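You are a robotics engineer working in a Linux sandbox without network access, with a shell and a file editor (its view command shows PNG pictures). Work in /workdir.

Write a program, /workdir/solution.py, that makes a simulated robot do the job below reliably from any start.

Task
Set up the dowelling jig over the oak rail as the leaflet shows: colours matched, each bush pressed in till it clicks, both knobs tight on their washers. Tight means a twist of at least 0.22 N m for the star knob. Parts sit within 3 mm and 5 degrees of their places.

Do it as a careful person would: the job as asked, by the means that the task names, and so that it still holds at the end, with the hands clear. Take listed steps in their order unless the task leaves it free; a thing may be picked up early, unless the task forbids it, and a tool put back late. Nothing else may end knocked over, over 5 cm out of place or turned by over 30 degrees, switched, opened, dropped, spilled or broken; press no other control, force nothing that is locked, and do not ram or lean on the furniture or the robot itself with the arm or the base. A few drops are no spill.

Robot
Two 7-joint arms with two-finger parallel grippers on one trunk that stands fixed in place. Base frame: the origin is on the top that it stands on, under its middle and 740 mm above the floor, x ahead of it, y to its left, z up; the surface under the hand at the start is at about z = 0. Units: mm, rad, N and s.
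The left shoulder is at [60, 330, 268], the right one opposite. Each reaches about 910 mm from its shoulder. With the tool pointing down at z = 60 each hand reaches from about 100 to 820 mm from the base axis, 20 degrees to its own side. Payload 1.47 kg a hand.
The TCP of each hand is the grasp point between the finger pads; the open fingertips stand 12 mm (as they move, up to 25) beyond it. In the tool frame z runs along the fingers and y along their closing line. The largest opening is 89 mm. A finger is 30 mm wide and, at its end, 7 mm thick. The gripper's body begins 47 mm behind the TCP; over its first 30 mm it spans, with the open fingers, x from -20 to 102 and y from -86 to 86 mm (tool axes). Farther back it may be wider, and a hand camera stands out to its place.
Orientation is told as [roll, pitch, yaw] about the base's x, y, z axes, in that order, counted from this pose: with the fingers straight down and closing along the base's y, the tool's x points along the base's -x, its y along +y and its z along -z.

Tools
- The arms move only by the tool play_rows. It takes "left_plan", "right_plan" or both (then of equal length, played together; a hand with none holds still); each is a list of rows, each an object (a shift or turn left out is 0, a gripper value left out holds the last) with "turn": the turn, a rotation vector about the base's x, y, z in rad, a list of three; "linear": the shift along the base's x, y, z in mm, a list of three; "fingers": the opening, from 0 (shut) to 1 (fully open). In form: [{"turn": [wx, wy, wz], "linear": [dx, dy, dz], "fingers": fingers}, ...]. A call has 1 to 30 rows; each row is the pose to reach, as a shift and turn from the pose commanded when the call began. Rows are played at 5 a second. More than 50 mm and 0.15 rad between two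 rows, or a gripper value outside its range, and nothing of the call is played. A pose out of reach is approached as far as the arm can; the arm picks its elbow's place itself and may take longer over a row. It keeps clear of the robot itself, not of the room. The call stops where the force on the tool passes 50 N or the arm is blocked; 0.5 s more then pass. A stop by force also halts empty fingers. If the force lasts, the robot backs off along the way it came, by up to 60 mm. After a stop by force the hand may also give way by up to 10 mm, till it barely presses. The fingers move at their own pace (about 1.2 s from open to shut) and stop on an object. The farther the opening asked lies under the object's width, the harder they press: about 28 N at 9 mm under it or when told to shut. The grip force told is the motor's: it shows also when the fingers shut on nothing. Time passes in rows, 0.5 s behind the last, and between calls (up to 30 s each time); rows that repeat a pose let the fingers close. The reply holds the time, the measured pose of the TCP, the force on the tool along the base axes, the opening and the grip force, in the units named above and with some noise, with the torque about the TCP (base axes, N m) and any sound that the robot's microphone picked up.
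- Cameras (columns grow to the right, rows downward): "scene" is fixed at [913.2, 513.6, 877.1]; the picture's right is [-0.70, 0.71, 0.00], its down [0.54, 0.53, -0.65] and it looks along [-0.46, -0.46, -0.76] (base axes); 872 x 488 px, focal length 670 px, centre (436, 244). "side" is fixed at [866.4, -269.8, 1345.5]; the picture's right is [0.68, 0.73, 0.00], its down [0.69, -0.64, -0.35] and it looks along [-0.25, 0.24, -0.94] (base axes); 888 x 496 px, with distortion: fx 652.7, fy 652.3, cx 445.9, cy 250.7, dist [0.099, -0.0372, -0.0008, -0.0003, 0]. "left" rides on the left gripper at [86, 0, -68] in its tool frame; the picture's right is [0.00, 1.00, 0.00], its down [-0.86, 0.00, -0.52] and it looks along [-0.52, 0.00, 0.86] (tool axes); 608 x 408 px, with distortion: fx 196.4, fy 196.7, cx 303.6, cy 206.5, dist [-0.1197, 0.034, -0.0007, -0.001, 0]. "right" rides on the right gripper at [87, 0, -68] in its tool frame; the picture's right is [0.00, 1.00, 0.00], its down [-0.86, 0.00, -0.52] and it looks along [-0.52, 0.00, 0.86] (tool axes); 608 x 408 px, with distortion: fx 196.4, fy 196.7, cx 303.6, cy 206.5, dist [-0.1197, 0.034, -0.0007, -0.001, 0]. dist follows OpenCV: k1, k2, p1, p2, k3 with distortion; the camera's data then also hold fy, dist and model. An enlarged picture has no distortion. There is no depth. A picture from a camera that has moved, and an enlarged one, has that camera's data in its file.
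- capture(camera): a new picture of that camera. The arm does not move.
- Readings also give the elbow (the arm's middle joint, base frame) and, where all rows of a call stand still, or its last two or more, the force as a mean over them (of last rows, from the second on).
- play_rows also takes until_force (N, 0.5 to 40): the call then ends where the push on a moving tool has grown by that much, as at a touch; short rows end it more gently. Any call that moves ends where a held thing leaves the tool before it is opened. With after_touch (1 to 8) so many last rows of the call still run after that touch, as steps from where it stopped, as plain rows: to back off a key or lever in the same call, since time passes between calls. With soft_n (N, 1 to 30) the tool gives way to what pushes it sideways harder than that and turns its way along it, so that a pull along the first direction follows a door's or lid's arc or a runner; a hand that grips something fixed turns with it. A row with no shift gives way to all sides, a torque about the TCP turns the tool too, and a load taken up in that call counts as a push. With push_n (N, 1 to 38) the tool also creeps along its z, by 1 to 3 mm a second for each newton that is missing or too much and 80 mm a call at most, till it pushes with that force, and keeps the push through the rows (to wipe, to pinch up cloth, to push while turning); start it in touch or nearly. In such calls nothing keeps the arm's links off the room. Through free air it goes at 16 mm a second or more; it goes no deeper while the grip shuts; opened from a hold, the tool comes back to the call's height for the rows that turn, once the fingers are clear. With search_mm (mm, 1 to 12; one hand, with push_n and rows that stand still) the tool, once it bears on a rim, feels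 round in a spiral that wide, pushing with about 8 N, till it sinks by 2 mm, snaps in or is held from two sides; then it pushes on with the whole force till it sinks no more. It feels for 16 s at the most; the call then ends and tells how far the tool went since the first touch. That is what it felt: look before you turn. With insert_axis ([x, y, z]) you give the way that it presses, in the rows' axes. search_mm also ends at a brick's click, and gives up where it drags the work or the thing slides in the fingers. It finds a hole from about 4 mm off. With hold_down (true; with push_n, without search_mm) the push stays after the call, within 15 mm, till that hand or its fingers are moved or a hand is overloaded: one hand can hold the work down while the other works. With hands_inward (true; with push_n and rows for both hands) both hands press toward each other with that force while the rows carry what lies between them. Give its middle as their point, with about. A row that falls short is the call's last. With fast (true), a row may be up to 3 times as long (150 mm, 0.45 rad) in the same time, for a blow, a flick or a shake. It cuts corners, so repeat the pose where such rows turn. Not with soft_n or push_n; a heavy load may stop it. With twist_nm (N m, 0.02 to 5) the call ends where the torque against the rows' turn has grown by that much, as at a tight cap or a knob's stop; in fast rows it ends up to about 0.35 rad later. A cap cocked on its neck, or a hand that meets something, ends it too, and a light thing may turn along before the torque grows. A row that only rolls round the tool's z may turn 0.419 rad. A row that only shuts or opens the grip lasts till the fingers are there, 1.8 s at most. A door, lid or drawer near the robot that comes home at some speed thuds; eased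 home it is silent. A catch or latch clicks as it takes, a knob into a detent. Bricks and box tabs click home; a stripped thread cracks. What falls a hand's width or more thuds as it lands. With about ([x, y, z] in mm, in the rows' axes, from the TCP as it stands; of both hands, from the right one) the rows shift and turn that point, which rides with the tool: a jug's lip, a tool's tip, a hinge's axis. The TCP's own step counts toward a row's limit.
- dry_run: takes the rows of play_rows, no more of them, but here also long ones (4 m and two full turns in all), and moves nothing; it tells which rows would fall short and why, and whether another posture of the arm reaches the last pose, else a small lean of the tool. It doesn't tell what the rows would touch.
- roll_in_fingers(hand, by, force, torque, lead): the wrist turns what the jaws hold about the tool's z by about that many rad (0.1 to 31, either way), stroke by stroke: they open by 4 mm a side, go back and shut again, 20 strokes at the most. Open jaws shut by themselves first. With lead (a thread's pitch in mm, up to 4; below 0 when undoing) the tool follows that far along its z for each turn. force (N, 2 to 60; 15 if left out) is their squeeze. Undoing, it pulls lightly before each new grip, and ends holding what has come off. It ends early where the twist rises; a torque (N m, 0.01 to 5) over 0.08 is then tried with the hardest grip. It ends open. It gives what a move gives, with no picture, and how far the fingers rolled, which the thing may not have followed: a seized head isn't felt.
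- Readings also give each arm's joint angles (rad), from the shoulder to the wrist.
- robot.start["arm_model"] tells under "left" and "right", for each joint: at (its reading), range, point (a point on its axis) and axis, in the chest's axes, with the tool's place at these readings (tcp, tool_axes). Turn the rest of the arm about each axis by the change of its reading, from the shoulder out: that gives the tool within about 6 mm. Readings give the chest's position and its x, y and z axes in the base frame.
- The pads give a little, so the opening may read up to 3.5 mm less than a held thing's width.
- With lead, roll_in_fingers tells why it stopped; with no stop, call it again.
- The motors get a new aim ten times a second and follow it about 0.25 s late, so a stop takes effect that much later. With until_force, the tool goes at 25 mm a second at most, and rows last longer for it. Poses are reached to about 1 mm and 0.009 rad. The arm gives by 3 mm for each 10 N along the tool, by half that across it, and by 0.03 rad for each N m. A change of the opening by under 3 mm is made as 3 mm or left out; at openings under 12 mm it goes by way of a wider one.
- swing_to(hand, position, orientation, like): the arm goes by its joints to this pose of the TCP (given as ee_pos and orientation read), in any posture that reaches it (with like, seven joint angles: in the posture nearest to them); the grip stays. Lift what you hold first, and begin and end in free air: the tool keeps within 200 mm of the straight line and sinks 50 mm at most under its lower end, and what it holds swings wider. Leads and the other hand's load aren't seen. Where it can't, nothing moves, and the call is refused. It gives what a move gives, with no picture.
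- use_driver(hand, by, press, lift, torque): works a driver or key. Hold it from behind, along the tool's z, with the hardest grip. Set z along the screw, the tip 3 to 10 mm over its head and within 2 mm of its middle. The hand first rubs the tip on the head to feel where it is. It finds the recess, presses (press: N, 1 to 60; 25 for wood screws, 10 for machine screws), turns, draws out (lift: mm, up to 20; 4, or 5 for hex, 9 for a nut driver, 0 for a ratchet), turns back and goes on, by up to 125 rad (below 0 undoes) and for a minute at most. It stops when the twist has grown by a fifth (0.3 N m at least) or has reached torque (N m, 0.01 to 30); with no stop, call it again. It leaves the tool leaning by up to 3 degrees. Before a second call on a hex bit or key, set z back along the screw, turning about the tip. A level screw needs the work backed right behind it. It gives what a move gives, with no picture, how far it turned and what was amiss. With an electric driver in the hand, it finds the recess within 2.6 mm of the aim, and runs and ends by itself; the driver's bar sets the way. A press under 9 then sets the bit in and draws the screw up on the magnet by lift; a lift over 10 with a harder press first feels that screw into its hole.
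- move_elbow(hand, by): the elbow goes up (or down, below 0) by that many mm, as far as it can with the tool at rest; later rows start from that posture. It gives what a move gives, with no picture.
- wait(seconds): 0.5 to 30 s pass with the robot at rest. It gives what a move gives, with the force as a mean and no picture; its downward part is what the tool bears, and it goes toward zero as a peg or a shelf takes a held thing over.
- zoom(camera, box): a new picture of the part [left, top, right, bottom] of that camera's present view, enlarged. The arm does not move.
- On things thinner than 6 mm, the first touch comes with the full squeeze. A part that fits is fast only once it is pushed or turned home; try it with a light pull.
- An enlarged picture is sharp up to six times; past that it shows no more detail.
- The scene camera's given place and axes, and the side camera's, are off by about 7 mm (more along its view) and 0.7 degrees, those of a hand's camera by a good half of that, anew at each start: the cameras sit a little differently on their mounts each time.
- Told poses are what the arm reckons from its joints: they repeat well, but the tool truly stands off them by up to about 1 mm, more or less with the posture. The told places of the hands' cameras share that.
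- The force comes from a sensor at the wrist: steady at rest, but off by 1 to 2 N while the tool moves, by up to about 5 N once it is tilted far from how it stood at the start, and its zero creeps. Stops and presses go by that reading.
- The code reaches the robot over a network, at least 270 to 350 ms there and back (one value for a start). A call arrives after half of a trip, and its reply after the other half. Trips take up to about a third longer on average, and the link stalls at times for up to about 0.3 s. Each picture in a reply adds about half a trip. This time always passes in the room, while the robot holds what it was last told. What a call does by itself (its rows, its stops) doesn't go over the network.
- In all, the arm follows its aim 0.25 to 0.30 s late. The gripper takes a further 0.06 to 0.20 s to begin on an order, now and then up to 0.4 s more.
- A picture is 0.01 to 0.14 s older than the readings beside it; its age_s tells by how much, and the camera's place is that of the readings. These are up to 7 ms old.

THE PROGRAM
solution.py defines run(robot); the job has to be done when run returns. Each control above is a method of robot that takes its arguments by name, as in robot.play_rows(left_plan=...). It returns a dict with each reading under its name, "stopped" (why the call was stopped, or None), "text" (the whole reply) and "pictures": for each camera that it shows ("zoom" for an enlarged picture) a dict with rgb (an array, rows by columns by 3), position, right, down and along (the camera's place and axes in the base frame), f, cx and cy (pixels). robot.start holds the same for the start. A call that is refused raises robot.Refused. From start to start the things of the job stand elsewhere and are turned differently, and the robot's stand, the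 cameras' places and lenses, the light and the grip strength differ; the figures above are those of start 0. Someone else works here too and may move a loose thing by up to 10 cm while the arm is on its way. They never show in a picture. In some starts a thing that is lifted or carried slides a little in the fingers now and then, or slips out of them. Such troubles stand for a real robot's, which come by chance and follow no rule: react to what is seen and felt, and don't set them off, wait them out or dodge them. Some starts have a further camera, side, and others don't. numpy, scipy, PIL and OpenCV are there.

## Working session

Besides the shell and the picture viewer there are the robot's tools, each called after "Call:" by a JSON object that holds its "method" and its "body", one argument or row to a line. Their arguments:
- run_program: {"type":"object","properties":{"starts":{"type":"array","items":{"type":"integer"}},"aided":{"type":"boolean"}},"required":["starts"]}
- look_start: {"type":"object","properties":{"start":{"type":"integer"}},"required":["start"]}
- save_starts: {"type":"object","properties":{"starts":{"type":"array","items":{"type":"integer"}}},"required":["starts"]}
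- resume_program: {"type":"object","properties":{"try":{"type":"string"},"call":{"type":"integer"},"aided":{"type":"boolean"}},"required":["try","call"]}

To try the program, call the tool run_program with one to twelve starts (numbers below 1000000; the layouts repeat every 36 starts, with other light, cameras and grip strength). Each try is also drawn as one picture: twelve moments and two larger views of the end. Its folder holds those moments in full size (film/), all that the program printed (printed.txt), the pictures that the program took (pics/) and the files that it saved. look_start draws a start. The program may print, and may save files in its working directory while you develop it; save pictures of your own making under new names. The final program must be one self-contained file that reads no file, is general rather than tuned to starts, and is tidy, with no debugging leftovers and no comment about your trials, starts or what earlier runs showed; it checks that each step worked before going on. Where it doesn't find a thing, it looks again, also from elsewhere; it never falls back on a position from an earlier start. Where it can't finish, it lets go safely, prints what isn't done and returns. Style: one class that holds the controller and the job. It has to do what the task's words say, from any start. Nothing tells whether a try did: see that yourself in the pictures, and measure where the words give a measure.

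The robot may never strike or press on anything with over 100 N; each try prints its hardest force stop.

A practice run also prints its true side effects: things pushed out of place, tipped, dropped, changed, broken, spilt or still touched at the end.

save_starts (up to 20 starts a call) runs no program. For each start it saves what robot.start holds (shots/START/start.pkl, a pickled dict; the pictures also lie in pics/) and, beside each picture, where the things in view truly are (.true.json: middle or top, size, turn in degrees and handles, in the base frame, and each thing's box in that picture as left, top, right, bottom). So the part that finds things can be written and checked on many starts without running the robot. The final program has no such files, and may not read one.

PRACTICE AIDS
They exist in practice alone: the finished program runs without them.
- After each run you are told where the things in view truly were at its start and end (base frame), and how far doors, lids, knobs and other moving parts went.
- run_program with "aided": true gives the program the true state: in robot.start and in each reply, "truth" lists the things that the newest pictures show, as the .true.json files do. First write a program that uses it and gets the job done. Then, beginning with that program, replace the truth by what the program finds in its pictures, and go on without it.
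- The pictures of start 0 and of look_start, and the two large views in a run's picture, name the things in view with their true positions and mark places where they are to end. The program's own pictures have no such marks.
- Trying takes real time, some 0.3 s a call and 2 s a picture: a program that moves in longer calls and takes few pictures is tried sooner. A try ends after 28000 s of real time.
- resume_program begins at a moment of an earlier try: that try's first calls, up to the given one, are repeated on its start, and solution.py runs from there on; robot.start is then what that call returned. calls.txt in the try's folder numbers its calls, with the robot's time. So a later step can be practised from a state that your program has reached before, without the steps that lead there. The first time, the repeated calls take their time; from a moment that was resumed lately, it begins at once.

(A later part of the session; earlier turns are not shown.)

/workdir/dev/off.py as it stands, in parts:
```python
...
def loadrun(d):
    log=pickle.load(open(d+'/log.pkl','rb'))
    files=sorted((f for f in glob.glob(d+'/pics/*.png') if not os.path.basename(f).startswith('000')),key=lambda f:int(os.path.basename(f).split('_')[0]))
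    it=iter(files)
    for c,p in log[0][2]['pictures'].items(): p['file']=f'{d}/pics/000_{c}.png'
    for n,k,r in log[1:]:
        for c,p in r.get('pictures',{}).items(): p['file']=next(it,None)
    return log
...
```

```bash
cd /workdir && cat > /tmp/a.py <<'E'
exec(open('/workdir/dev/off.py').read())
log=loadrun('runs/015_start12')
for i in range(303,326):
    n,k,r=log[i]; h='right'; rows=k[h+'_plan']
    print(i,r['time_s'],len(rows),np.array(rows[-1].get('linear',0)).round(1),np.array(r[h+'_ee_pos']),np.array(r[h+'_orientation']).round(3).tolist(),np.array(r[h+'_force']),r[h+'_opening'],np.array(r[h+'_joint angles']))
E
python3 /tmp/a.py
```

```text
303 535.8 9 [  0.3   0.3 -34.7] [420.5 -86.2  99.3] [-0.005, 0.002, -1.915] [-0.1 -0.5  0. ] 53.6 [ 0.63  0.09 -0.03  2.35  0.01  0.71 -0.64]
304 537.4 1 0 [420.8 -86.3  99.6] [0.0, -0.003, -1.915] [ 0.1 -0.5  0.5] 36.5 [ 0.63  0.09 -0.03  2.34  0.    0.71 -0.63]
305 544.1 29 [0. 0. 0.] [421.2 -85.1  99.2] [0.0, -0.006, 1.227] [-0.3  2.6  3.6] 36.5 [ 0.74  0.09 -0.14  2.35  0.02  0.7   2.49]
306 546.1 1 0 [421.3 -85.1  99.1] [0.0, -0.004, 1.227] [-0.3 -0.6  0. ] 53.6 [ 0.74  0.09 -0.14  2.34  0.02  0.71  2.49]
307 551.6 23 [-1.1 -1.   0.4] [419.6 -86.9  97.4] [0.004, -0.002, -1.915] [-0.1 -0.6  0.4] 53.6 [ 0.54  0.09  0.06  2.35 -0.01  0.7  -0.62]
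308 553.3 1 0 [420.4 -87.1  97.4] [0.004, -0.002, -1.918] [ 1.7 -1.2  0.4] 36.5 [ 0.54  0.09  0.05  2.35 -0.01  0.7  -0.62]
309 559.9 29 [0. 0. 0.] [421.5 -84.3  96.7] [0.002, -0.005, 1.23] [4.5 4.5 3.3] 36.5 [ 0.67  0.1  -0.07  2.34  0.02  0.7   2.49]
310 561.8 1 0 [421.5 -84.3  96.6] [0.002, -0.003, 1.229] [-0.1 -0.4  0.2] 53.6 [ 0.67  0.1  -0.07  2.34  0.02  0.7   2.5 ]
311 567.2 23 [-1.3 -1.8  0.4] [417.6 -88.7  94.3] [0.001, 0.0, -1.918] [-0.1 -0.4  0. ] 53.6 [ 0.47  0.09  0.12  2.37 -0.02  0.69 -0.61]
312 568.9 1 0 [419.2 -89.6  94.9] [0.003, 0.002, -1.918] [ 2.4 -1.2  0. ] 36.5 [ 0.47  0.09  0.12  2.36 -0.02  0.69 -0.62]
313 575.5 29 [0. 0. 0.] [422.1 -81.8  94.2] [-0.005, -0.012, 1.23] [ 6.6 11.   4.6] 36.5 [ 0.61  0.1  -0.02  2.35  0.01  0.68  2.5 ]
314 577.4 1 0 [422.1 -81.8  94.1] [-0.004, -0.012, 1.229] [ 0.2 -0.7  0.1] 53.2 [ 0.61  0.1  -0.02  2.35  0.01  0.68  2.5 ]
315 582.8 23 [-1.9 -4.3  0.4] [416.2 -92.9  88.7] [0.005, 0.002, -1.923] [-0.2 -0.3 -0.2] 53.2 [ 0.41  0.09  0.17  2.39 -0.03  0.67 -0.61]
316 585.0 1 0 [417.7 -94.7  89.2] [0.003, -0.002, -1.928] [ 3.2 -3.2  0.2] 38.0 [ 0.41  0.09  0.17  2.38 -0.03  0.67 -0.61]
317 592.1 29 [0. 0. 0.] [426.  -85.8  88.6] [-0.014, -0.019, 1.225] [16.4 11.6  2. ] 36.5 [ 0.57  0.11  0.01  2.36 -0.    0.65  2.51]
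318 594.1 1 0 [426.1 -85.8  88.6] [-0.014, -0.017, 1.226] [-0.3 -0.3  0.1] 53.2 [ 0.57  0.11  0.01  2.36 -0.    0.65  2.51]
319 599.6 23 [-5.9 -0.3  0.3] [414.2 -94.6  80.6] [0.004, -0.002, -1.927] [ 8.  -2.  -3.1] 54.3 [ 0.37  0.1   0.22  2.4  -0.04  0.64 -0.59]
320 601.2 1 0 [418.9 -93.3  84.1] [0.007, 0.009, -1.923] [15.4  0.8  0.1] 35.9 [ 0.36  0.1   0.22  2.39 -0.04  0.64 -0.61]
321 607.9 29 [0. 0. 0.] [421.1 -86.1  83.4] [-0.014, -0.016, 1.221] [18.3 12.   3.3] 35.9 [ 0.55  0.11  0.04  2.38 -0.01  0.63  2.52]
322 609.7 1 0 [421.1 -86.1  83.3] [-0.012, -0.016, 1.226] [-0.4 -0.6  0.2] 53.2 [ 0.55  0.11  0.04  2.38 -0.01  0.63  2.52]
323 615.2 23 [-0.9  0.   0.4] [411.2 -94.8  74.4] [0.004, -0.001, -1.927] [ 2.5 -2.5 -0.7] 53.6 [ 0.33  0.11  0.26  2.41 -0.06  0.62 -0.58]
324 617.1 1 0 [415.9 -95.4  76.3] [0.007, 0.004, -1.929] [11.7 -3.  -0.1] 41.2 [ 0.33  0.11  0.26  2.4  -0.05  0.62 -0.59]
325 625.0 29 [0. 0. 0.] [421.1 -86.9  75.5] [-0.011, -0.019, 1.225] [18.3 10.6  4.5] 41.2 [ 0.55  0.13  0.04  2.38 -0.01  0.61  2.51]
```

```bash
cd /workdir; ls; wc -l dev/*.py
```

```text
__pycache__
build.sh
dev
exp.sh
m.png
m0.png
m1.png
m2.png
mont.py
pics
runs
shots
solution.py
start0
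summ.py
tr.sh
    26 dev/carve.py
    52 dev/exp1.py
    44 dev/fingerfit.py
    60 dev/meas1.py
    35 dev/meas2.py
    27 dev/meas3.py
   100 dev/off.py
    25 dev/ov1.py
   499 dev/p1_geom.py
   153 dev/p2_models.py
   326 dev/p3_motion.py
   258 dev/p4_seeing.py
   148 dev/p5_planning.py
   226 dev/p6_job.py
     4 dev/p9_run.py
    76 dev/rec.py
    15 dev/resume.py
     8 dev/sub.py
    18 dev/t_kin.py
    42 dev/util.py
    13 dev/x1.py
     4 dev/x_survey.py
  2159 total
```

```bash
cd /workdir; cat dev/p1_geom.py dev/p2_models.py
```

```text
"""Set up the dowelling jig: rail, guide bar, three bushes, two washers, two knobs.

Every thing is a small model of boxes and cylinders. The same models serve to
find the things in the pictures, to measure them in the fingers and to keep
the arms clear of them. Units are mm, rad and N; poses are 4 x 4 matrices.
"""
import functools
import itertools

import cv2
import numpy as np
from scipy.sparse.csgraph import dijkstra
from scipy.spatial.transform import Rotation

X, Y, Z = np.eye(3)
DOWN = np.diag([-1.0, 1.0, -1.0])
HANDS = ("left", "right")


# ---------------------------------------------------------------- geometry

def turn(vector):
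    return Rotation.from_rotvec(vector).as_matrix()


def turn_vector(R):
    return Rotation.from_matrix(R).as_rotvec()


def unit(v):
    return v / np.maximum(np.linalg.norm(v, axis=-1, keepdims=True), 1e-9)


def pose(p=(0, 0, 0), R=np.eye(3)):
    T = np.eye(4)
    T[:3, :3], T[:3, 3] = R, p
    return T


def inverse(T):
    return pose(-T[:3, :3].T @ T[:3, 3], T[:3, :3].T)


def apply(T, points):
    return np.asarray(points) @ T[:3, :3].T + T[:3, 3]


def shifted(T, shift):
    return pose(T[:3, 3] + shift, T[:3, :3])


def level(T):
    """A pose set flat on the bench."""
    return pose(T[:3, 3] * (1, 1, 0), turn(heading(T[:3, 0]) * Z))


def angle(a, b):
    return float(np.arccos(np.clip(unit(a) @ unit(b), -1, 1)))


def align(a, b):
    """The least turn that takes direction a to direction b."""
    axis = np.cross(a, b)
    if np.linalg.norm(axis) < 1e-6:
        axis = np.cross(a, X if abs(a[0]) < 0.9 else Y)
    return turn(unit(axis) * angle(a, b))


def heading(v):
    return float(np.arctan2(v[1], v[0]))


def wrapped(a, period=2 * np.pi):
    return (a + period / 2) % period - period / 2


def ramp(x, low, high):
    return np.clip((x - low) / (high - low), 0, 1)


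def box(paint, x, y, z, frame=np.eye(4), **extra):
    """A solid that spans the given (from, to) ranges of a frame."""
    ends = np.array([x, y, z], float)
    half = np.abs(ends[:, 1] - ends[:, 0]) / 2
    corners = np.array(list(itertools.product((-1, 1), repeat=3))) * half
    T = frame @ pose(ends.mean(1))
    return dict(paint=paint, T=T, half=half, round=0, corners=apply(T, corners), **extra)


def cylinder(paint, radius, z, at=(0, 0), **extra):
    half = np.array([radius, radius, abs(z[1] - z[0]) / 2])
    a = np.arange(48) * np.pi / 24
    corners = np.vstack([np.c_[np.cos(a), np.sin(a), np.full(48, s)] for s in (-1, 1)]) * half
    T = pose([*at, np.mean(z)])
    return dict(paint=paint, T=T, half=half, round=2, corners=apply(T, corners), **extra)


def ball(centre, radius):
    return dict(box(None, *[(c - radius, c + radius) for c in centre]), round=3)


def placed(solids, T):
    return [dict(s, T=T @ s["T"], corners=apply(T, s["corners"])) for s in solids]


def corners_of(solids, T=np.eye(4)):
    return apply(T, np.vstack([s["corners"] for s in solids]))


def lowest(solids, T):
    return float(corners_of(solids, T)[:, 2].min())


def distance(solid, points):
    """Signed distance of points from a solid."""
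    p = solid["T"][:3, :3].T @ (points - solid["T"][:3, 3]).reshape(-1, 3).T
    k = max(solid["round"], 1)
    p[k - 1] = np.sqrt((p[:k] ** 2).sum(0))
    p = np.abs(p[k - 1:]) - solid["half"][k - 1:, None]
    return (np.sqrt((np.maximum(p, 0) ** 2).sum(0)) + np.minimum(p.max(0), 0)).reshape(points.shape[:-1])


def clearance(points, margins, solids, floor=0.0):
    """For each set of points, the least room (up to 20 mm) that is left beyond their margins."""
    room = points[..., 2] - floor
    low, high = points.min((0, 1)), points.max((0, 1))
    for s in solids:
        near = margins.max() + 20
        a, b = s["corners"].min(0) - near, s["corners"].max(0) + near
        if (a < high).all() and (b > low).all():
            inside = np.ones(room.shape, bool)
            for i in range(3):
                inside &= (points[..., i] > a[i]) & (points[..., i] < b[i])
            room[inside] = np.minimum(room[inside], distance(s, points[inside]) - s.get("margin", 0))
    return np.minimum((room - margins).min(1), 20)


def surface(solid, spacing):
    """Points on a solid's surface."""
    steps = [np.linspace(-1, 1, int(np.ceil(2 * h / spacing)) + 1 + (h < 1e-6)) for h in solid["half"]]
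    p = np.array(list(itertools.product(*steps)))
    p = p[np.abs(p).max(1) == 1]
    if solid["round"]:
        p[:, :2] = unit(p[:, :2]) * np.abs(p[:, :2]).max(1, keepdims=True)
    return apply(solid["T"], p * solid["half"])


def trace(solid, origin, rays, grow=0.0):
    """How far along each ray it enters the solid; infinite where it misses."""
    R, half = solid["T"][:3, :3], np.maximum(solid["half"] + grow, 1e-3)
    o, d, k = (origin - solid["T"][:3, 3]) @ R, R.T @ rays.T + 1e-12, solid["round"]
    middle, width = -o[:, None] / d, half[:, None] / np.abs(d)
    near, far = (middle - width).max(0), (middle + width).min(0)
    if k:
        a, b = (d[:k] ** 2).sum(0), o[:k] @ d[:k]
        root = b * b - a * (o[:k] @ o[:k] - half[0] ** 2)
        width = np.sqrt(np.maximum(root, 0))
        near = np.maximum(near, (-b - width) / a)
        far = np.where(root > 0, np.minimum(far, (-b + width) / a), -np.inf)
    return np.where((near <= far) & (far > 0), near, np.inf)


# ---------------------------------------------------------------- pictures

def project(view, points):
    """Array coordinates (column, row) of points; far outside for those behind the lens."""
    p = (np.asarray(points) - view["T"][:3, 3]) @ view["T"][:3, :3]
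    depth = np.maximum(p[..., 2], 1e-3)
    x, y = np.clip(p[..., 0] / depth, -4, 4), np.clip(p[..., 1] / depth, -4, 4)
    if view["dist"] is not None:
        k1, k2, p1, p2, _ = view["dist"]
        r = np.minimum(x * x + y * y, 4.5)
        s = 1 + k1 * r + k2 * r * r
        x, y = (x * s + 2 * p1 * x * y + p2 * (r + 2 * x * x),
                y * s + p1 * (r + 2 * y * y) + 2 * p2 * x * y)
    uv = np.stack([x, y], -1) * view["f"] + view["centre"]
    return np.where(p[..., 2:] > 5, uv, -1e4)


def in_picture(view, uv, margin=1):
    rows, columns = view["rgb"].shape[:2]
    return ((uv >= margin) & (uv <= np.array([columns, rows]) - 1 - margin)).all(-1)


def rays_through(view, uv):
    flat = (np.asarray(uv, float).reshape(-1, 2) - view["centre"]) / view["f"]
    return unit(np.c_[flat, np.ones(len(flat))]) @ view["T"][:3, :3].T


def sample(image, uv):
    """Interpolated values of an image on a two-dimensional grid of coordinates."""
    return cv2.remap(image, uv.astype(np.float32), None, cv2.INTER_LINEAR, borderMode=cv2.BORDER_REPLICATE)


def likeness(paint, rgb):
    """How much colours look like a paint, from 0 to 1. The bench top has brightness 1."""
    r, g, b = np.moveaxis(rgb, -1, 0)
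    light = np.maximum(np.maximum(r, g), b)
    r, g, b = np.log(r + 0.04), np.log(g + 0.04), np.log(b + 0.04)
    warm, yellow = r - g, (r + g) / 2 - b
    if paint == "green":
        return ramp(warm, -0.09, -0.17) * ramp(np.abs(yellow), 0.32, 0.2)
    if paint == "red":
        glare = ramp(warm, 0.15, 0.28) * ramp(g - b, 0.1, 0.03)
        return np.maximum(ramp(warm, 0.42, 0.6) * ramp(yellow - warm, 0.25, 0.0), glare)
    if paint == "blue":
        return ramp(yellow, -0.25, -0.45) * ramp(light, 0.2, 0.35)
    if paint == "yellow":
        return ramp(yellow - warm, 0.45, 0.65) * ramp(light, 0.3, 0.5)
    if paint == "brass":
        glare = ramp(light, 1.65, 1.85) * ramp(warm, 0.15, 0.1) * ramp(yellow, 0.12, 0.25)
        return np.maximum(ramp(yellow - warm, 0.38, 0.55) * ramp(light, 0.3, 0.5), glare)
    if paint == "wood":
        return (ramp(warm, 0.04, 0.11) * ramp(warm, 0.55, 0.42) * ramp(yellow, 0.14, 0.26)
                * ramp(yellow - warm, 0.65, 0.48) * ramp(light, 0.35, 0.55))
    plain = ramp(np.abs(warm), 0.17, 0.09) * ramp(np.abs(yellow), 0.26, 0.15)
    if paint == "plate":
        return plain * ramp(light, 0.45, 0.7)
    if paint in ("steel", "bright"):
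        return plain * ramp(light, 0.2, 0.4)
    if paint == "paper":
        return ramp(np.abs(warm), 0.09, 0.04) * ramp(np.abs(yellow - 0.03), 0.13, 0.06) * ramp(light, 0.8, 1.15)
    if paint == "frame":
        return ramp(light, 1.0, 0.75) * ramp(warm, -0.12, -0.05) * ramp(warm, 0.4, 0.3)
    tinted = ramp(warm, -0.12, -0.2) * ramp(light, 0.3, 0.45)
    return ramp(light, 1.05, 0.75) * (1 - tinted) * ramp(np.abs(yellow) * light, 0.2, 0.1)


def outline(view, corners, spacing):
    """Points on the outline of a convex body, with the outward normals in the picture."""
    camera = inverse(view["T"])
    if apply(camera, corners)[:, 2].min() < 30:
        corners = np.linspace(corners[:8, None], corners[:8], 12).reshape(-1, 3)
        corners = corners[apply(camera, corners)[:, 2] > 30]
        if len(corners) < 40:
            return np.zeros((0, 3)), np.zeros((0, 2))
    p = apply(camera, corners)
    flat = (p[:, :2] / p[:, 2:] * view["f"]).astype(np.float32)
    hull = cv2.convexHull(flat, returnPoints=False)[:, 0]
    ring = np.r_[hull, hull[0]]
    run = np.r_[0, np.cumsum(np.linalg.norm(np.diff(flat[ring], axis=0), axis=1))]
    count = int(np.clip(run[-1] / spacing, 12, 240))
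    at = (np.arange(count) + 0.5) * run[-1] / count
    side = np.searchsorted(run, at) - 1
    a, b = corners[ring[side]], corners[ring[side + 1]]
    points = a + (b - a) * ((at - run[side]) / (run[side + 1] - run[side]))[:, None]
    along = unit(project(view, points + 0.1 * unit(b - a)) - project(view, points))
    return points, np.c_[along[:, 1], -along[:, 0]]


def edges(view, solids, others=()):
    """The visible outline points of the painted solids: places, picture normals, solid numbers."""
    found = []
    for i, s in enumerate(solids):
        if s["paint"]:
            corners = s["corners"][np.argsort(s["corners"][:, 2])[4:]] if s["paint"] in PLATES else s["corners"]
            found.append((*outline(view, corners, 7), i))
    points, normals = np.vstack([f[0] for f in found]), np.vstack([f[1] for f in found])
    owner = np.concatenate([np.full(len(f[0]), f[2]) for f in found])
    keep = in_picture(view, project(view, points), 3)
    points, normals, owner = points[keep], normals[keep], owner[keep]
    eye = view["T"][:3, 3]
    rays, depth = unit(points - eye), np.linalg.norm(points - eye, axis=1)
    paints = np.array([str(s["paint"]) for s in solids])[owner]
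    keep = np.ones(len(points), bool)
    for i, s in enumerate([*solids, *others]):
        if s["half"].min() > 0.2:
            own = i < len(solids)
            hit = trace(s, eye, rays, -0.2 if own else 0.7)
            lost = np.isfinite(hit) & (paints == s["paint"]) & (own or s["paint"] == "dark")
            if s["paint"] == "plate":
                lost |= (paints == "bright") & np.isfinite(hit) & np.isinf(trace(s, eye, rays, -8))
            keep &= (owner == i) | ((hit > depth) & ~lost)
    return points[keep], normals[keep], owner[keep]


def match(view, solids, others, reach):
    """Pair a model's outlines with the picture's edges within about `reach` mm.

    Returns the points, for each the way in which a shift moves it across its
    edge, how far (mm) it has to go, and how well (0 to 1) an edge supports it.
    """
    points, normals, owner = edges(view, solids, others)
    if len(points) == 0:
        return points, points, np.zeros(0), np.zeros(0)
    uv = project(view, points)
    slope = np.stack([((project(view, points + 0.1 * e) - uv) * normals).sum(1) * 10 for e in np.eye(3)], 1)
    scale = np.linalg.norm(slope, axis=1)
    sigma = np.maximum(reach * scale, 1.2)[:, None]
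    offsets = np.linspace(-2.5, 2.5, 31) * sigma
    step = np.maximum(sigma / 6, 1.0)[..., None] * normals[:, None]
    line = uv[:, None] + offsets[..., None] * normals[:, None]
    inner, outer = sample(view["rgb"], line - step), sample(view["rgb"], line + step)
    light = cv2.dilate((inner + outer).mean(-1) / 2, np.ones((1, 13)))
    contrast = np.linalg.norm(inner - outer, axis=-1) / (0.2 + 0.85 * light)
    inner, outer = sample(view["rgb"], line - 2.5 * step), sample(view["rgb"], line + 2.5 * step)
    agree = np.ones_like(contrast)
    for i in np.unique(owner):
        paint, rows = solids[i]["paint"], owner == i
        if paint != "edge":
            inside = likeness(paint, inner[rows])
            outside = likeness(paint, outer[rows])
            if paint in PLATES:
                outside *= ramp(outer[rows].mean(-1) / (inner[rows].mean(-1) + 0.01), 0.7, 0.9)
            agree[rows] = inside * (1 - 0.8 * outside)
    strength = ramp(contrast, 0.06, 3.0) ** 0.5 * (0.03 + agree)
    weight = (strength * contrast ** 0.5) ** 2 * np.exp(-0.5 * (offsets / sigma) ** 2) + 1e-12
    weight /= weight.sum(1, keepdims=True)
    shift = (weight * offsets).sum(1)
    support = ramp((weight * strength).sum(1), 0.03, 0.2) * np.exp(-0.125 * (shift / sigma[:, 0]) ** 4)
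    return points, slope / scale[:, None], shift / scale, support


def equations(view, solids, others, reach, centre):
    """Weighted rows that tie a small shift and a turn about a centre to the edges in a picture."""
    points, across, shift, support = match(view, solids, others, reach)
    weight = np.sqrt(support / (1 + (shift / reach) ** 2) / 8) / max(0.15, 0.4 * reach, view["doubt"])
    return np.c_[across, np.cross(points - centre, across)] * weight[:, None], shift * weight


def resemblance(view, solids, others):
    """How well a picture shows the solids, from 0 to 1, and what share of them is in sight."""
    corners, size = project(view, corners_of(solids)), np.array(view["rgb"].shape[1::-1])
    low, high = corners.min(0), corners.max(0) if corners.min() > -5e3 else 2 * size
    low, high = np.clip((low, high), -0.3 * size, 1.3 * size)
    if (high <= low).any() or corners.max() < -5e3:
        return 0.0, 0.0
    pad = 0.1 * (high - low).min()
    uv = np.stack(np.meshgrid(*np.linspace(low - pad, high + pad, 56).T), -1)
    eye, rays = view["T"][:3, 3], rays_through(view, uv)
    depths = np.array([trace(s, eye, rays) - 0.05 * (s["half"].min() < 0.2) for s in solids])
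    depth, nearest = depths.min(0), depths.argmin(0)
    hit = np.isfinite(depth)
    free = in_picture(view, uv).ravel()
    middle = np.linalg.norm(solids[0]["T"][:3, 3] - eye)
    for s in others:
        behind = np.where(hit, depth, np.inf if s["paint"] == solids[0]["paint"] else middle)
        free &= trace(s, eye, rays, 1.0) >= behind
    share = (hit & free).sum() / max(hit.sum(), 1)
    if share < 0.1:
        return 0.0, share
    rgb, paints = sample(view["rgb"], uv).reshape(-1, 3), np.array([str(s["paint"]) for s in solids])[nearest]
    scores, weights = [], []
    for paint in set(paints[hit & free]) - {"edge", "None"}:
        where = hit & free & (paints == paint)
        scores.append(likeness(paint, rgb[where]).mean())
        weights.append(np.sqrt(where.sum()))
    fill = np.average(scores, weights=weights) if scores else 0.0
    if solids[0]["round"] and (free & ~hit).any():
< truncated lines 350-389 >
...---------------------------------- bench maps

CELL = 4.0
GRID = np.stack(np.meshgrid(np.arange(-40, 1040, CELL), np.arange(-720, 720, CELL), indexing="ij"), -1)


def blank(image, solid, grow):
    """Clear the cells of a map that lie under a solid or within `grow` mm of it."""
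    cells = np.rint((solid["corners"][:, :2] - GRID[0, 0]) / CELL).astype(np.int32)
    hull = cv2.convexHull(np.ascontiguousarray(cells[:, ::-1]))
    cv2.polylines(cv2.fillConvexPoly(image, hull, 0), [hull], True, 0, max(1, int(2 * grow / CELL)))


def sight_map(view, solids):
    """For every eighth pixel, how far the camera sees before it meets one of the solids."""
    rows, columns = view["rgb"].shape[:2]
    uv = np.stack(np.meshgrid(np.arange(0, columns + 7, 8), np.arange(0, rows + 7, 8)), -1)
    rays, depth = rays_through(view, uv), np.full(uv.size // 2, 3000.0)
    for s in solids:
        depth = np.minimum(depth, np.maximum(trace(s, view["T"][:3, 3], rays, 2.0), 0))
    return cv2.erode(depth.reshape(uv.shape[:2]).astype(np.float32), np.ones((2, 2)))


def paint_map(views, paint, height):
    """How much each cell of a level plane looks like a paint; steep and sharp views count most."""
    points = np.dstack([GRID, np.full(GRID.shape[:2], height)])
    total, weights = np.zeros(GRID.shape[:2]), np.full(GRID.shape[:2], 1e-4)
    for view in views:
        rough = in_picture(view, project(view, points[::10, ::10]), -40)
        if rough.any():
            cells = tuple(slice(max(10 * i.min() - 10, 0), 10 * i.max() + 10) for i in np.nonzero(rough))
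            uv, offset = project(view, points[cells]), view["T"][:3, 3] - points[cells]
            far = np.linalg.norm(offset, axis=-1)
            weight = in_picture(view, uv) * (sample(view["sight"], uv / 8) > far - 25)
            weight = weight * ((offset[..., 2] / far) ** 6 * (view["f"][0] / far) ** 2 if height < 40 else 1)
            total[cells] += weight * likeness(paint, sample(view["rgb"], uv))
            weights[cells] += weight
    return (total / weights).astype(np.float32)


def pattern(model):
    """Rings of points just inside and outside each painted face: (paint, points, weight of each)."""
    rings = []
    for s in model[:1] if model[0]["round"] else model:
        if s["paint"] not in (None, "edge"):
            thin = 2 if s["round"] else int(s["half"].argmin())
            wide = [i for i in range(3) if i != thin]
            half = s["half"][wide]
            inset = np.clip(0.1 * half.min(), 5, 12)
            if s["round"]:
                shape = np.array([turn(k * np.pi / 6 * Z)[:2, 0] for k in range(12)])
            else:
                shape = np.array(list(itertools.product(*[np.linspace(-1, 1, 3 + int(h ** 0.5 / 3)) for h in half])))
                shape = shape[np.abs(shape).max(1) == 1]
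            for sign, size in ((1, np.maximum(half - inset, 0)), (-1, half + inset + 3)):
                points = np.tile(s["half"], (len(shape), 1))
                points[:, wide] = shape * size
                rings.append((s["paint"], apply(s["T"], points), sign * half.sum() ** 0.5 / len(shape)))
    total = sum(weight * len(points) for _, points, weight in rings[::2])
    return [(paint, points, weight / total) for paint, points, weight in rings]


def sightings(model, heights, maps, area, count):
    """The likeliest level poses of a model in the paint maps, as (score, pose), the best first."""
    pad, (rows, columns) = 70, GRID.shape[:2]
    padded = functools.cache(lambda paint, level: np.pad(maps(paint, level), pad))
    best, choice = np.zeros((rows, columns), np.float32), np.zeros((rows, columns), int)
    yaws = [0] if model[0]["round"] else np.radians(np.arange(0, 360, 4))
    poses, rings = [pose(z * Z, turn(yaw * Z)) for z in heights for yaw in yaws], pattern(model)
    for number, T in enumerate(poses):
        score = np.zeros_like(best)
        for paint, points, weight in rings:
            for i, j, k in np.rint(apply(T, points) / (CELL, CELL, 12)).astype(int) + (pad, pad, 0):
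                score += np.float32(weight) * padded(paint, 12 * max(k, 0))[i:i + rows, j:j + columns]
        choice[score > best] = number
        best = np.maximum(best, score * area)
    found = []
    for _ in range(count):
        cell = np.unravel_index(best.argmax(), best.shape)
        if best[cell] > 0.12:
            found.append((float(best[cell]), shifted(poses[choice[cell]], (*GRID[cell], 0))))
        best[np.linalg.norm(GRID - GRID[cell], axis=-1) < 24] = 0
    return found


def blob_centre(views, solid, guess):
    """The point near a guess at which the views agree on a patch of a round solid's paint and size."""
    steps = np.arange(-21, 22, 1.5)
    points = np.array(list(itertools.product(steps + guess[0], steps + guess[1], np.arange(3, 40, 1.5))))
    score = -(np.linalg.norm((points - guess) * (1, 1, 0.5), axis=1) / 70) ** 2
    for view in views:
        image = cv2.resize(likeness(solid["paint"], view["rgb"][::2, ::2]), None, fx=0.5, fy=0.5)
        radius = solid["half"][0] * view["f"][0] / np.linalg.norm(guess - view["T"][:3, 3]) / 4
        image = cv2.GaussianBlur(image, (0, 0), 0.6 * radius) - 0.7 * cv2.GaussianBlur(image, (0, 0), 1.3 * radius)
        score += sample(image, project(view, points)[None] / 4)[0]
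    return points[score.argmax()]


def fit_round(model, guess, views, scene):
    """The pose and score of a round part near a guess, whichever way it stands or lies."""
    centre, spread = blob_centre(views, model[0], guess), (6, 6, 6, 0.4, 0.4, 0.4)
    turns = [turn(yaw * Z) @ turn(tilt * Y) for tilt in (0, np.pi) for yaw in (0, np.pi / 6)]
    turns += [turn(k * np.pi / 4 * Z) @ turn(1.4 * Y) for k in range(8)]
    fits = [fit(model, pose(centre, R), views, scene, spread, (4, 3, 2, 1.2)) for R in turns]
    fits = [fit(model, T @ pose(R=turn(spin * Z)), views, scene, spread, (2.5, 1.6, 1, 0.7, 0.5, 0.4))
            for T, _ in sorted(fits, key=lambda f: -f[1])[:3]
            for spin in ((0, np.pi / 6) if len(model) > 6 else (0,))]
    heights = [min(distance(s, T[None, :3, 3])[0] for s in scene if not s["round"]) for T, _ in fits]
    T, score = max(((T, score * ramp(lowest(model, T), -9, -3) * ramp(height, -2, 1))
                    for (T, score), height in zip(fits, heights)), key=lambda f: f[1])
    return shifted(T, max(-lowest(model, T), 0) * Z), score


# ------------------------------------------------------------------ models
# A solid without paint only hides things and stands in the way; a flat one is
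# only a mark to be seen. Round parts have their origin in the middle of the
# piece that the fingers take, with z up when they stand the right way.

COLOURS = ("red", "yellow", "blue")
PLATE_TOP, RAIL_TOP, BAR_TOP, STUD_TOP = 12.0, 36.0, 48.0, 66.0
STUD_X, BUSH_X, THREAD_PITCH = 118.0, dict(zip(COLOURS, (-50.0, 0.0, 50.0))), 1.25
BORE = dict(zip(COLOURS, (3.6, 4.6, 5.6)))
SHANK = dict(zip(COLOURS, (6.0, 7.0, 8.0)))


def label(colour, y, z):
    return box(colour, (BUSH_X[colour] - 16.8, BUSH_X[colour] + 16.8), y, (z, z))


def bush_model(colour):
    return [cylinder(colour, 12.8, (-6, 6)), cylinder("steel", SHANK[colour], (-17, -6)),
            cylinder("dark", BORE[colour], (6, 6)), cylinder("dark", BORE[colour] - 0.5, (-17, -17))]


LEAFLET_FACE = pose((0, -96.5, 0), turn(-0.52 * X))
MODELS = {
    "bed": [box("plate", (-139.8, 139.8), (-54.8, 54.8), (0, 11.3)),
            box("frame", (-102.3, 102.3), (-34.7, 34.7), (PLATE_TOP, 19.2)),
            *[label(c, (-52, -38), PLATE_TOP) for c in COLOURS],
            *[cylinder(None, 4, (PLATE_TOP, STUD_TOP - 0.5), (x, 0)) for x in (-STUD_X, STUD_X)],
            *[cylinder("edge", 3, (STUD_TOP, STUD_TOP), (x, 0)) for x in (-STUD_X, STUD_X)]],
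    "board": [box("wood", (-94.8, 94.8), (-89.6, 89.6), (0, 9)),
              box(None, (-85, 85), (-77, -43), (9, 22)),
              box("edge", (-84.8, 84.8), (-76.8, -43), (22, 22)),
              *[cylinder(None, 3, (9, 21), (x, y)) for x in (-45, 45) for y in (-3, 58)]],
    "tray": [box("steel", (-140, 140), (-75, 75), (0, 9)),
             *[box("wood", (x - 6, x + 6), (15, 65), (9, 17)) for x in (-85, 85)]],
    "leaflet": [box("paper", (-210, 210), (0, 3), (0, 303), LEAFLET_FACE, margin=10),
                box(None, (-210, 210), (-96.5, 96.5), (0, 4), margin=3),
                box(None, (-135, 135), (-10, 65), (0, 145))],
    "rail": [box("wood", (-90, 90), (-22.5, 22.5), (-12, 12))],
    "bar": [box("bright", (-134, 134), (-20, 20), (-6, 6)),
            *[label(c, (-19.5, -13.6), 6) for c in COLOURS],
            *[cylinder("edge", SHANK[c] + 0.4, (6, 6), (BUSH_X[c], 0)) for c in COLOURS],
            *[cylinder("edge", 4.4, (6, 6), (x, 0)) for x in (-STUD_X, STUD_X)]],
    "washer": [cylinder("brass", 12.95, (-3, 3)),
               *[cylinder("edge", 4.2, (z, z)) for z in (-3, 3)]],
    "knob": [cylinder("dark", 15.7, (-6.2, 6.2)), cylinder("dark", 9.5, (-22.2, -6.2)),
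             *[cylinder("dark", 5.1, (-6.2, 6.2), 15.4 * turn(k * np.pi / 3 * Z)[:2, 0]) for k in range(6)]],
    **{c: bush_model(c) for c in COLOURS},
}
PARTS = ("rail", "bar", *COLOURS, "washer 1", "washer 2", "knob 1", "knob 2")
SYMMETRY = {"rail": 2, "bar": 1, "knob": 6}
LEAN_AT_HOME = {"rail": 0.8, "bar": 0.8, "washer": 0.55, "knob": 0.8, **dict.fromkeys(COLOURS, 1.06)}
# Heights over a part's place: at which it enters it, is let go, and counts as put in.
ENTRY = {"rail": 7.5, "bar": 30.0, "washer": 18.0, "knob": 12.0, **dict.fromkeys(COLOURS, 11.0)}
LET_GO = {"rail": 0.0, "bar": 0.0, "washer": 2.0, "knob": 6.0, **dict.fromkeys(COLOURS, 2.0)}
PUT_IN = {"rail": 2.8, "bar": 2.8, "washer": 4.0, "knob": 9.5, **dict.fromkeys(COLOURS, 4.5)}
KNOB_FLATS, KNOB_CLEAR = 36.9, 53.0     # openings that hold a knob, and that pass round its lobes
TIGHT, TIGHTENING = 0.22, 0.34          # the twist that is asked for, and the one that is aimed at
STEEPEST = 1.1              # the tool's greatest tilt
PLATES = ("plate", "bright")    # paints of boxes whose sides are too dark to show: their top face is the outline
RIVALS = {"brass": ("yellow",), "dark": ("frame",), "steel": ("plate", "bright", "frame"), "bright": ("plate", "frame")}
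TRUNK = [cylinder(None, 48, (0, 60)), box(None, (-90, 60), (-32, 32), (60, 125)),
         cylinder(None, 26, (0, 1200), (-5, 0))]
TALLEST = 275.0             # nothing on the bench stands higher
FULL_OPENING = 88.7
ARM_GIVE = 0.3              # mm for each newton along the tool
HOVER = 70.0                # the hand comes to a part, and leaves it, straight from so far above
STRETCHED_ELBOW = 0.66      # the fourth joint's reading just short of a straight arm
WIDE = (6, 5, 4, 3, 2, 1.5, 1, 0.6, 0.4)    # how far a fit reaches for edges, round by round
NARROW = (3, 2.2, 1.5, 1, 0.6, 0.4, 0.3)
JOINT_WEIGHTS = np.array([1.5, 1.5, 1.0, 1.2, 0.7, 0.7, 0.35])


def finger_tip(opening):
    """How far the finger tips stand beyond the TCP: the linkage swings them out as they shut."""
    return float(np.sqrt(53 ** 2 - (opening / 2 - 10) ** 2) - 28.4)


def hand_model(opening):
    """The fingers, their linkage and the gripper's body, in the tool frame."""
    tip, y = finger_tip(opening), opening / 2
    solids = []
    for s in (-1, 1):
        solids += [box("dark", (-15, 15), (s * (y + 0.3), s * (y + 7.6)), (tip - 36.3, tip)),
                   box("dark", (-7.7, 7.7), (s * (y + 6), s * (y + 14.1)), (tip - 45, tip - 10.9)),
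                   box(None, (-17, 17), (s * (y + 2), s * (y + 24)), (tip - 70, tip - 36)),
                   box(None, (-7, 7), (s * (y + 2), s * (0.72 * y + 55)), (tip - 100, tip - 54))]
    camera = pose((91, 0, -82), turn(-0.54 * Y))
    return solids + [box(None, (-23, 30), (-52, 52), (-90, -47)), box(None, (-34, 37), (-52, 52), (-150, -90)),
                     box(None, (-56, -33), (-18, 18), (-119, -79)),
                     box(None, (-13, 13), (-13, 13), (-13, 13), camera, lens=True),
                     box(None, (-70, -12), (-5, 5), (-6, 6), pose((91, 0, -83), turn(-0.6 * Y)), lens=True),
                     box(None, (-9, 9), (30, 52), (-173, -155)), cylinder(None, 38, (-290, -150))]


@functools.cache
def hand_points(opening, fine):
    """Points on the hand and the room that each needs: little at work, more on the way."""
    points, margins = [], []
    for s in hand_model(opening)[:-1 if fine else None]:
        points.append(surface(s, (5.2 if s["paint"] else 22) if fine else 40))
        margins.append(np.full(len(points[-1]), (1.3 if s["paint"] else 6) if fine else 20))
    return np.vstack(points), np.concatenate(margins)


def kind(name):
    return name.split()[0]


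def is_round(name):
    return bool(MODELS[kind(name)][0]["round"])


def spun(T, count):
    """A pose, turned about its own z in so many equal steps."""
    return np.array([T @ pose(R=turn(2 * np.pi * k / count * Z)) for k in range(count)])


def home(name):
    """Where a part belongs, in the bed's frame."""
    if name in COLOURS:
        return pose((BUSH_X[name], 0, BAR_TOP + 6))
    stud = STUD_X if name.endswith("1") else -STUD_X
    return pose({"rail": (0, 0, RAIL_TOP - 12), "bar": (0, 0, BAR_TOP - 6), "washer": (stud, 0, BAR_TOP + 3),
                 "knob": (stud, 0, BAR_TOP + 6 + 22.2)}[kind(name)])


@functools.cache
def grips(part):
    """The ways to take a part: (cost, lean, width, holds), with the holds as (cost, tool pose on the part)."""
    _, half_width, half_height = MODELS[part][0]["half"]
    if is_round(part):
        sides = [(0, KNOB_FLATS, 0), (np.pi / 6, 41, 0.8)] if part == "knob" else [(0, 2 * half_width, 0)]
        leans, offsets, patch_x = np.arange(-165, 181, 15), (0, -6, 6, -10, 10), [0]
    else:
        sides = [(0, 2 * half_width, 0), (np.pi, 2 * half_width, 0)]
        leans, offsets, patch_x = np.arange(-45, 46, 15), (0, -20, 20), np.arange(-60, 61, 2)
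    patch = np.array(list(itertools.product(patch_x, [0], np.linspace(-half_height, half_height, 25))))
    found = []
    for (spin, width, extra), lean in itertools.product(sides, np.radians(leans)):
        R, tip, holds = turn(spin * Z) @ turn(lean * Y) @ DOWN, finger_tip(width), []
        for offset, beyond in itertools.product(offsets, (10, 7, 5.5, 4.2, 3, 1.6, 0, -2, -4, -6, -9)):
            aside = R[:, 0] if is_round(part) else X
            grip = pose(offset * aside - (tip - beyond) * R[:, 2], R)
            x, _, z = apply(inverse(grip), patch).T
            covered = ((np.abs(x) < 14) & (z < tip - 0.5)).sum() / (25 if is_round(part) else 25 * 14)
            centred = offset == 0 or lean != 0 or not is_round(part)
            if centred and covered > (0.55 if is_round(part) else 0.22):
                holds.append((2 * (1 - min(covered, 1)) + 0.03 * abs(offset) + 0.01 * abs(beyond - 7), grip))
        found.append((extra + 0.3 * min(abs(lean), np.pi - abs(lean)), abs(lean), width,
                      sorted(holds, key=lambda hold: hold[0])))
    return sorted(found, key=lambda family: family[0])
```

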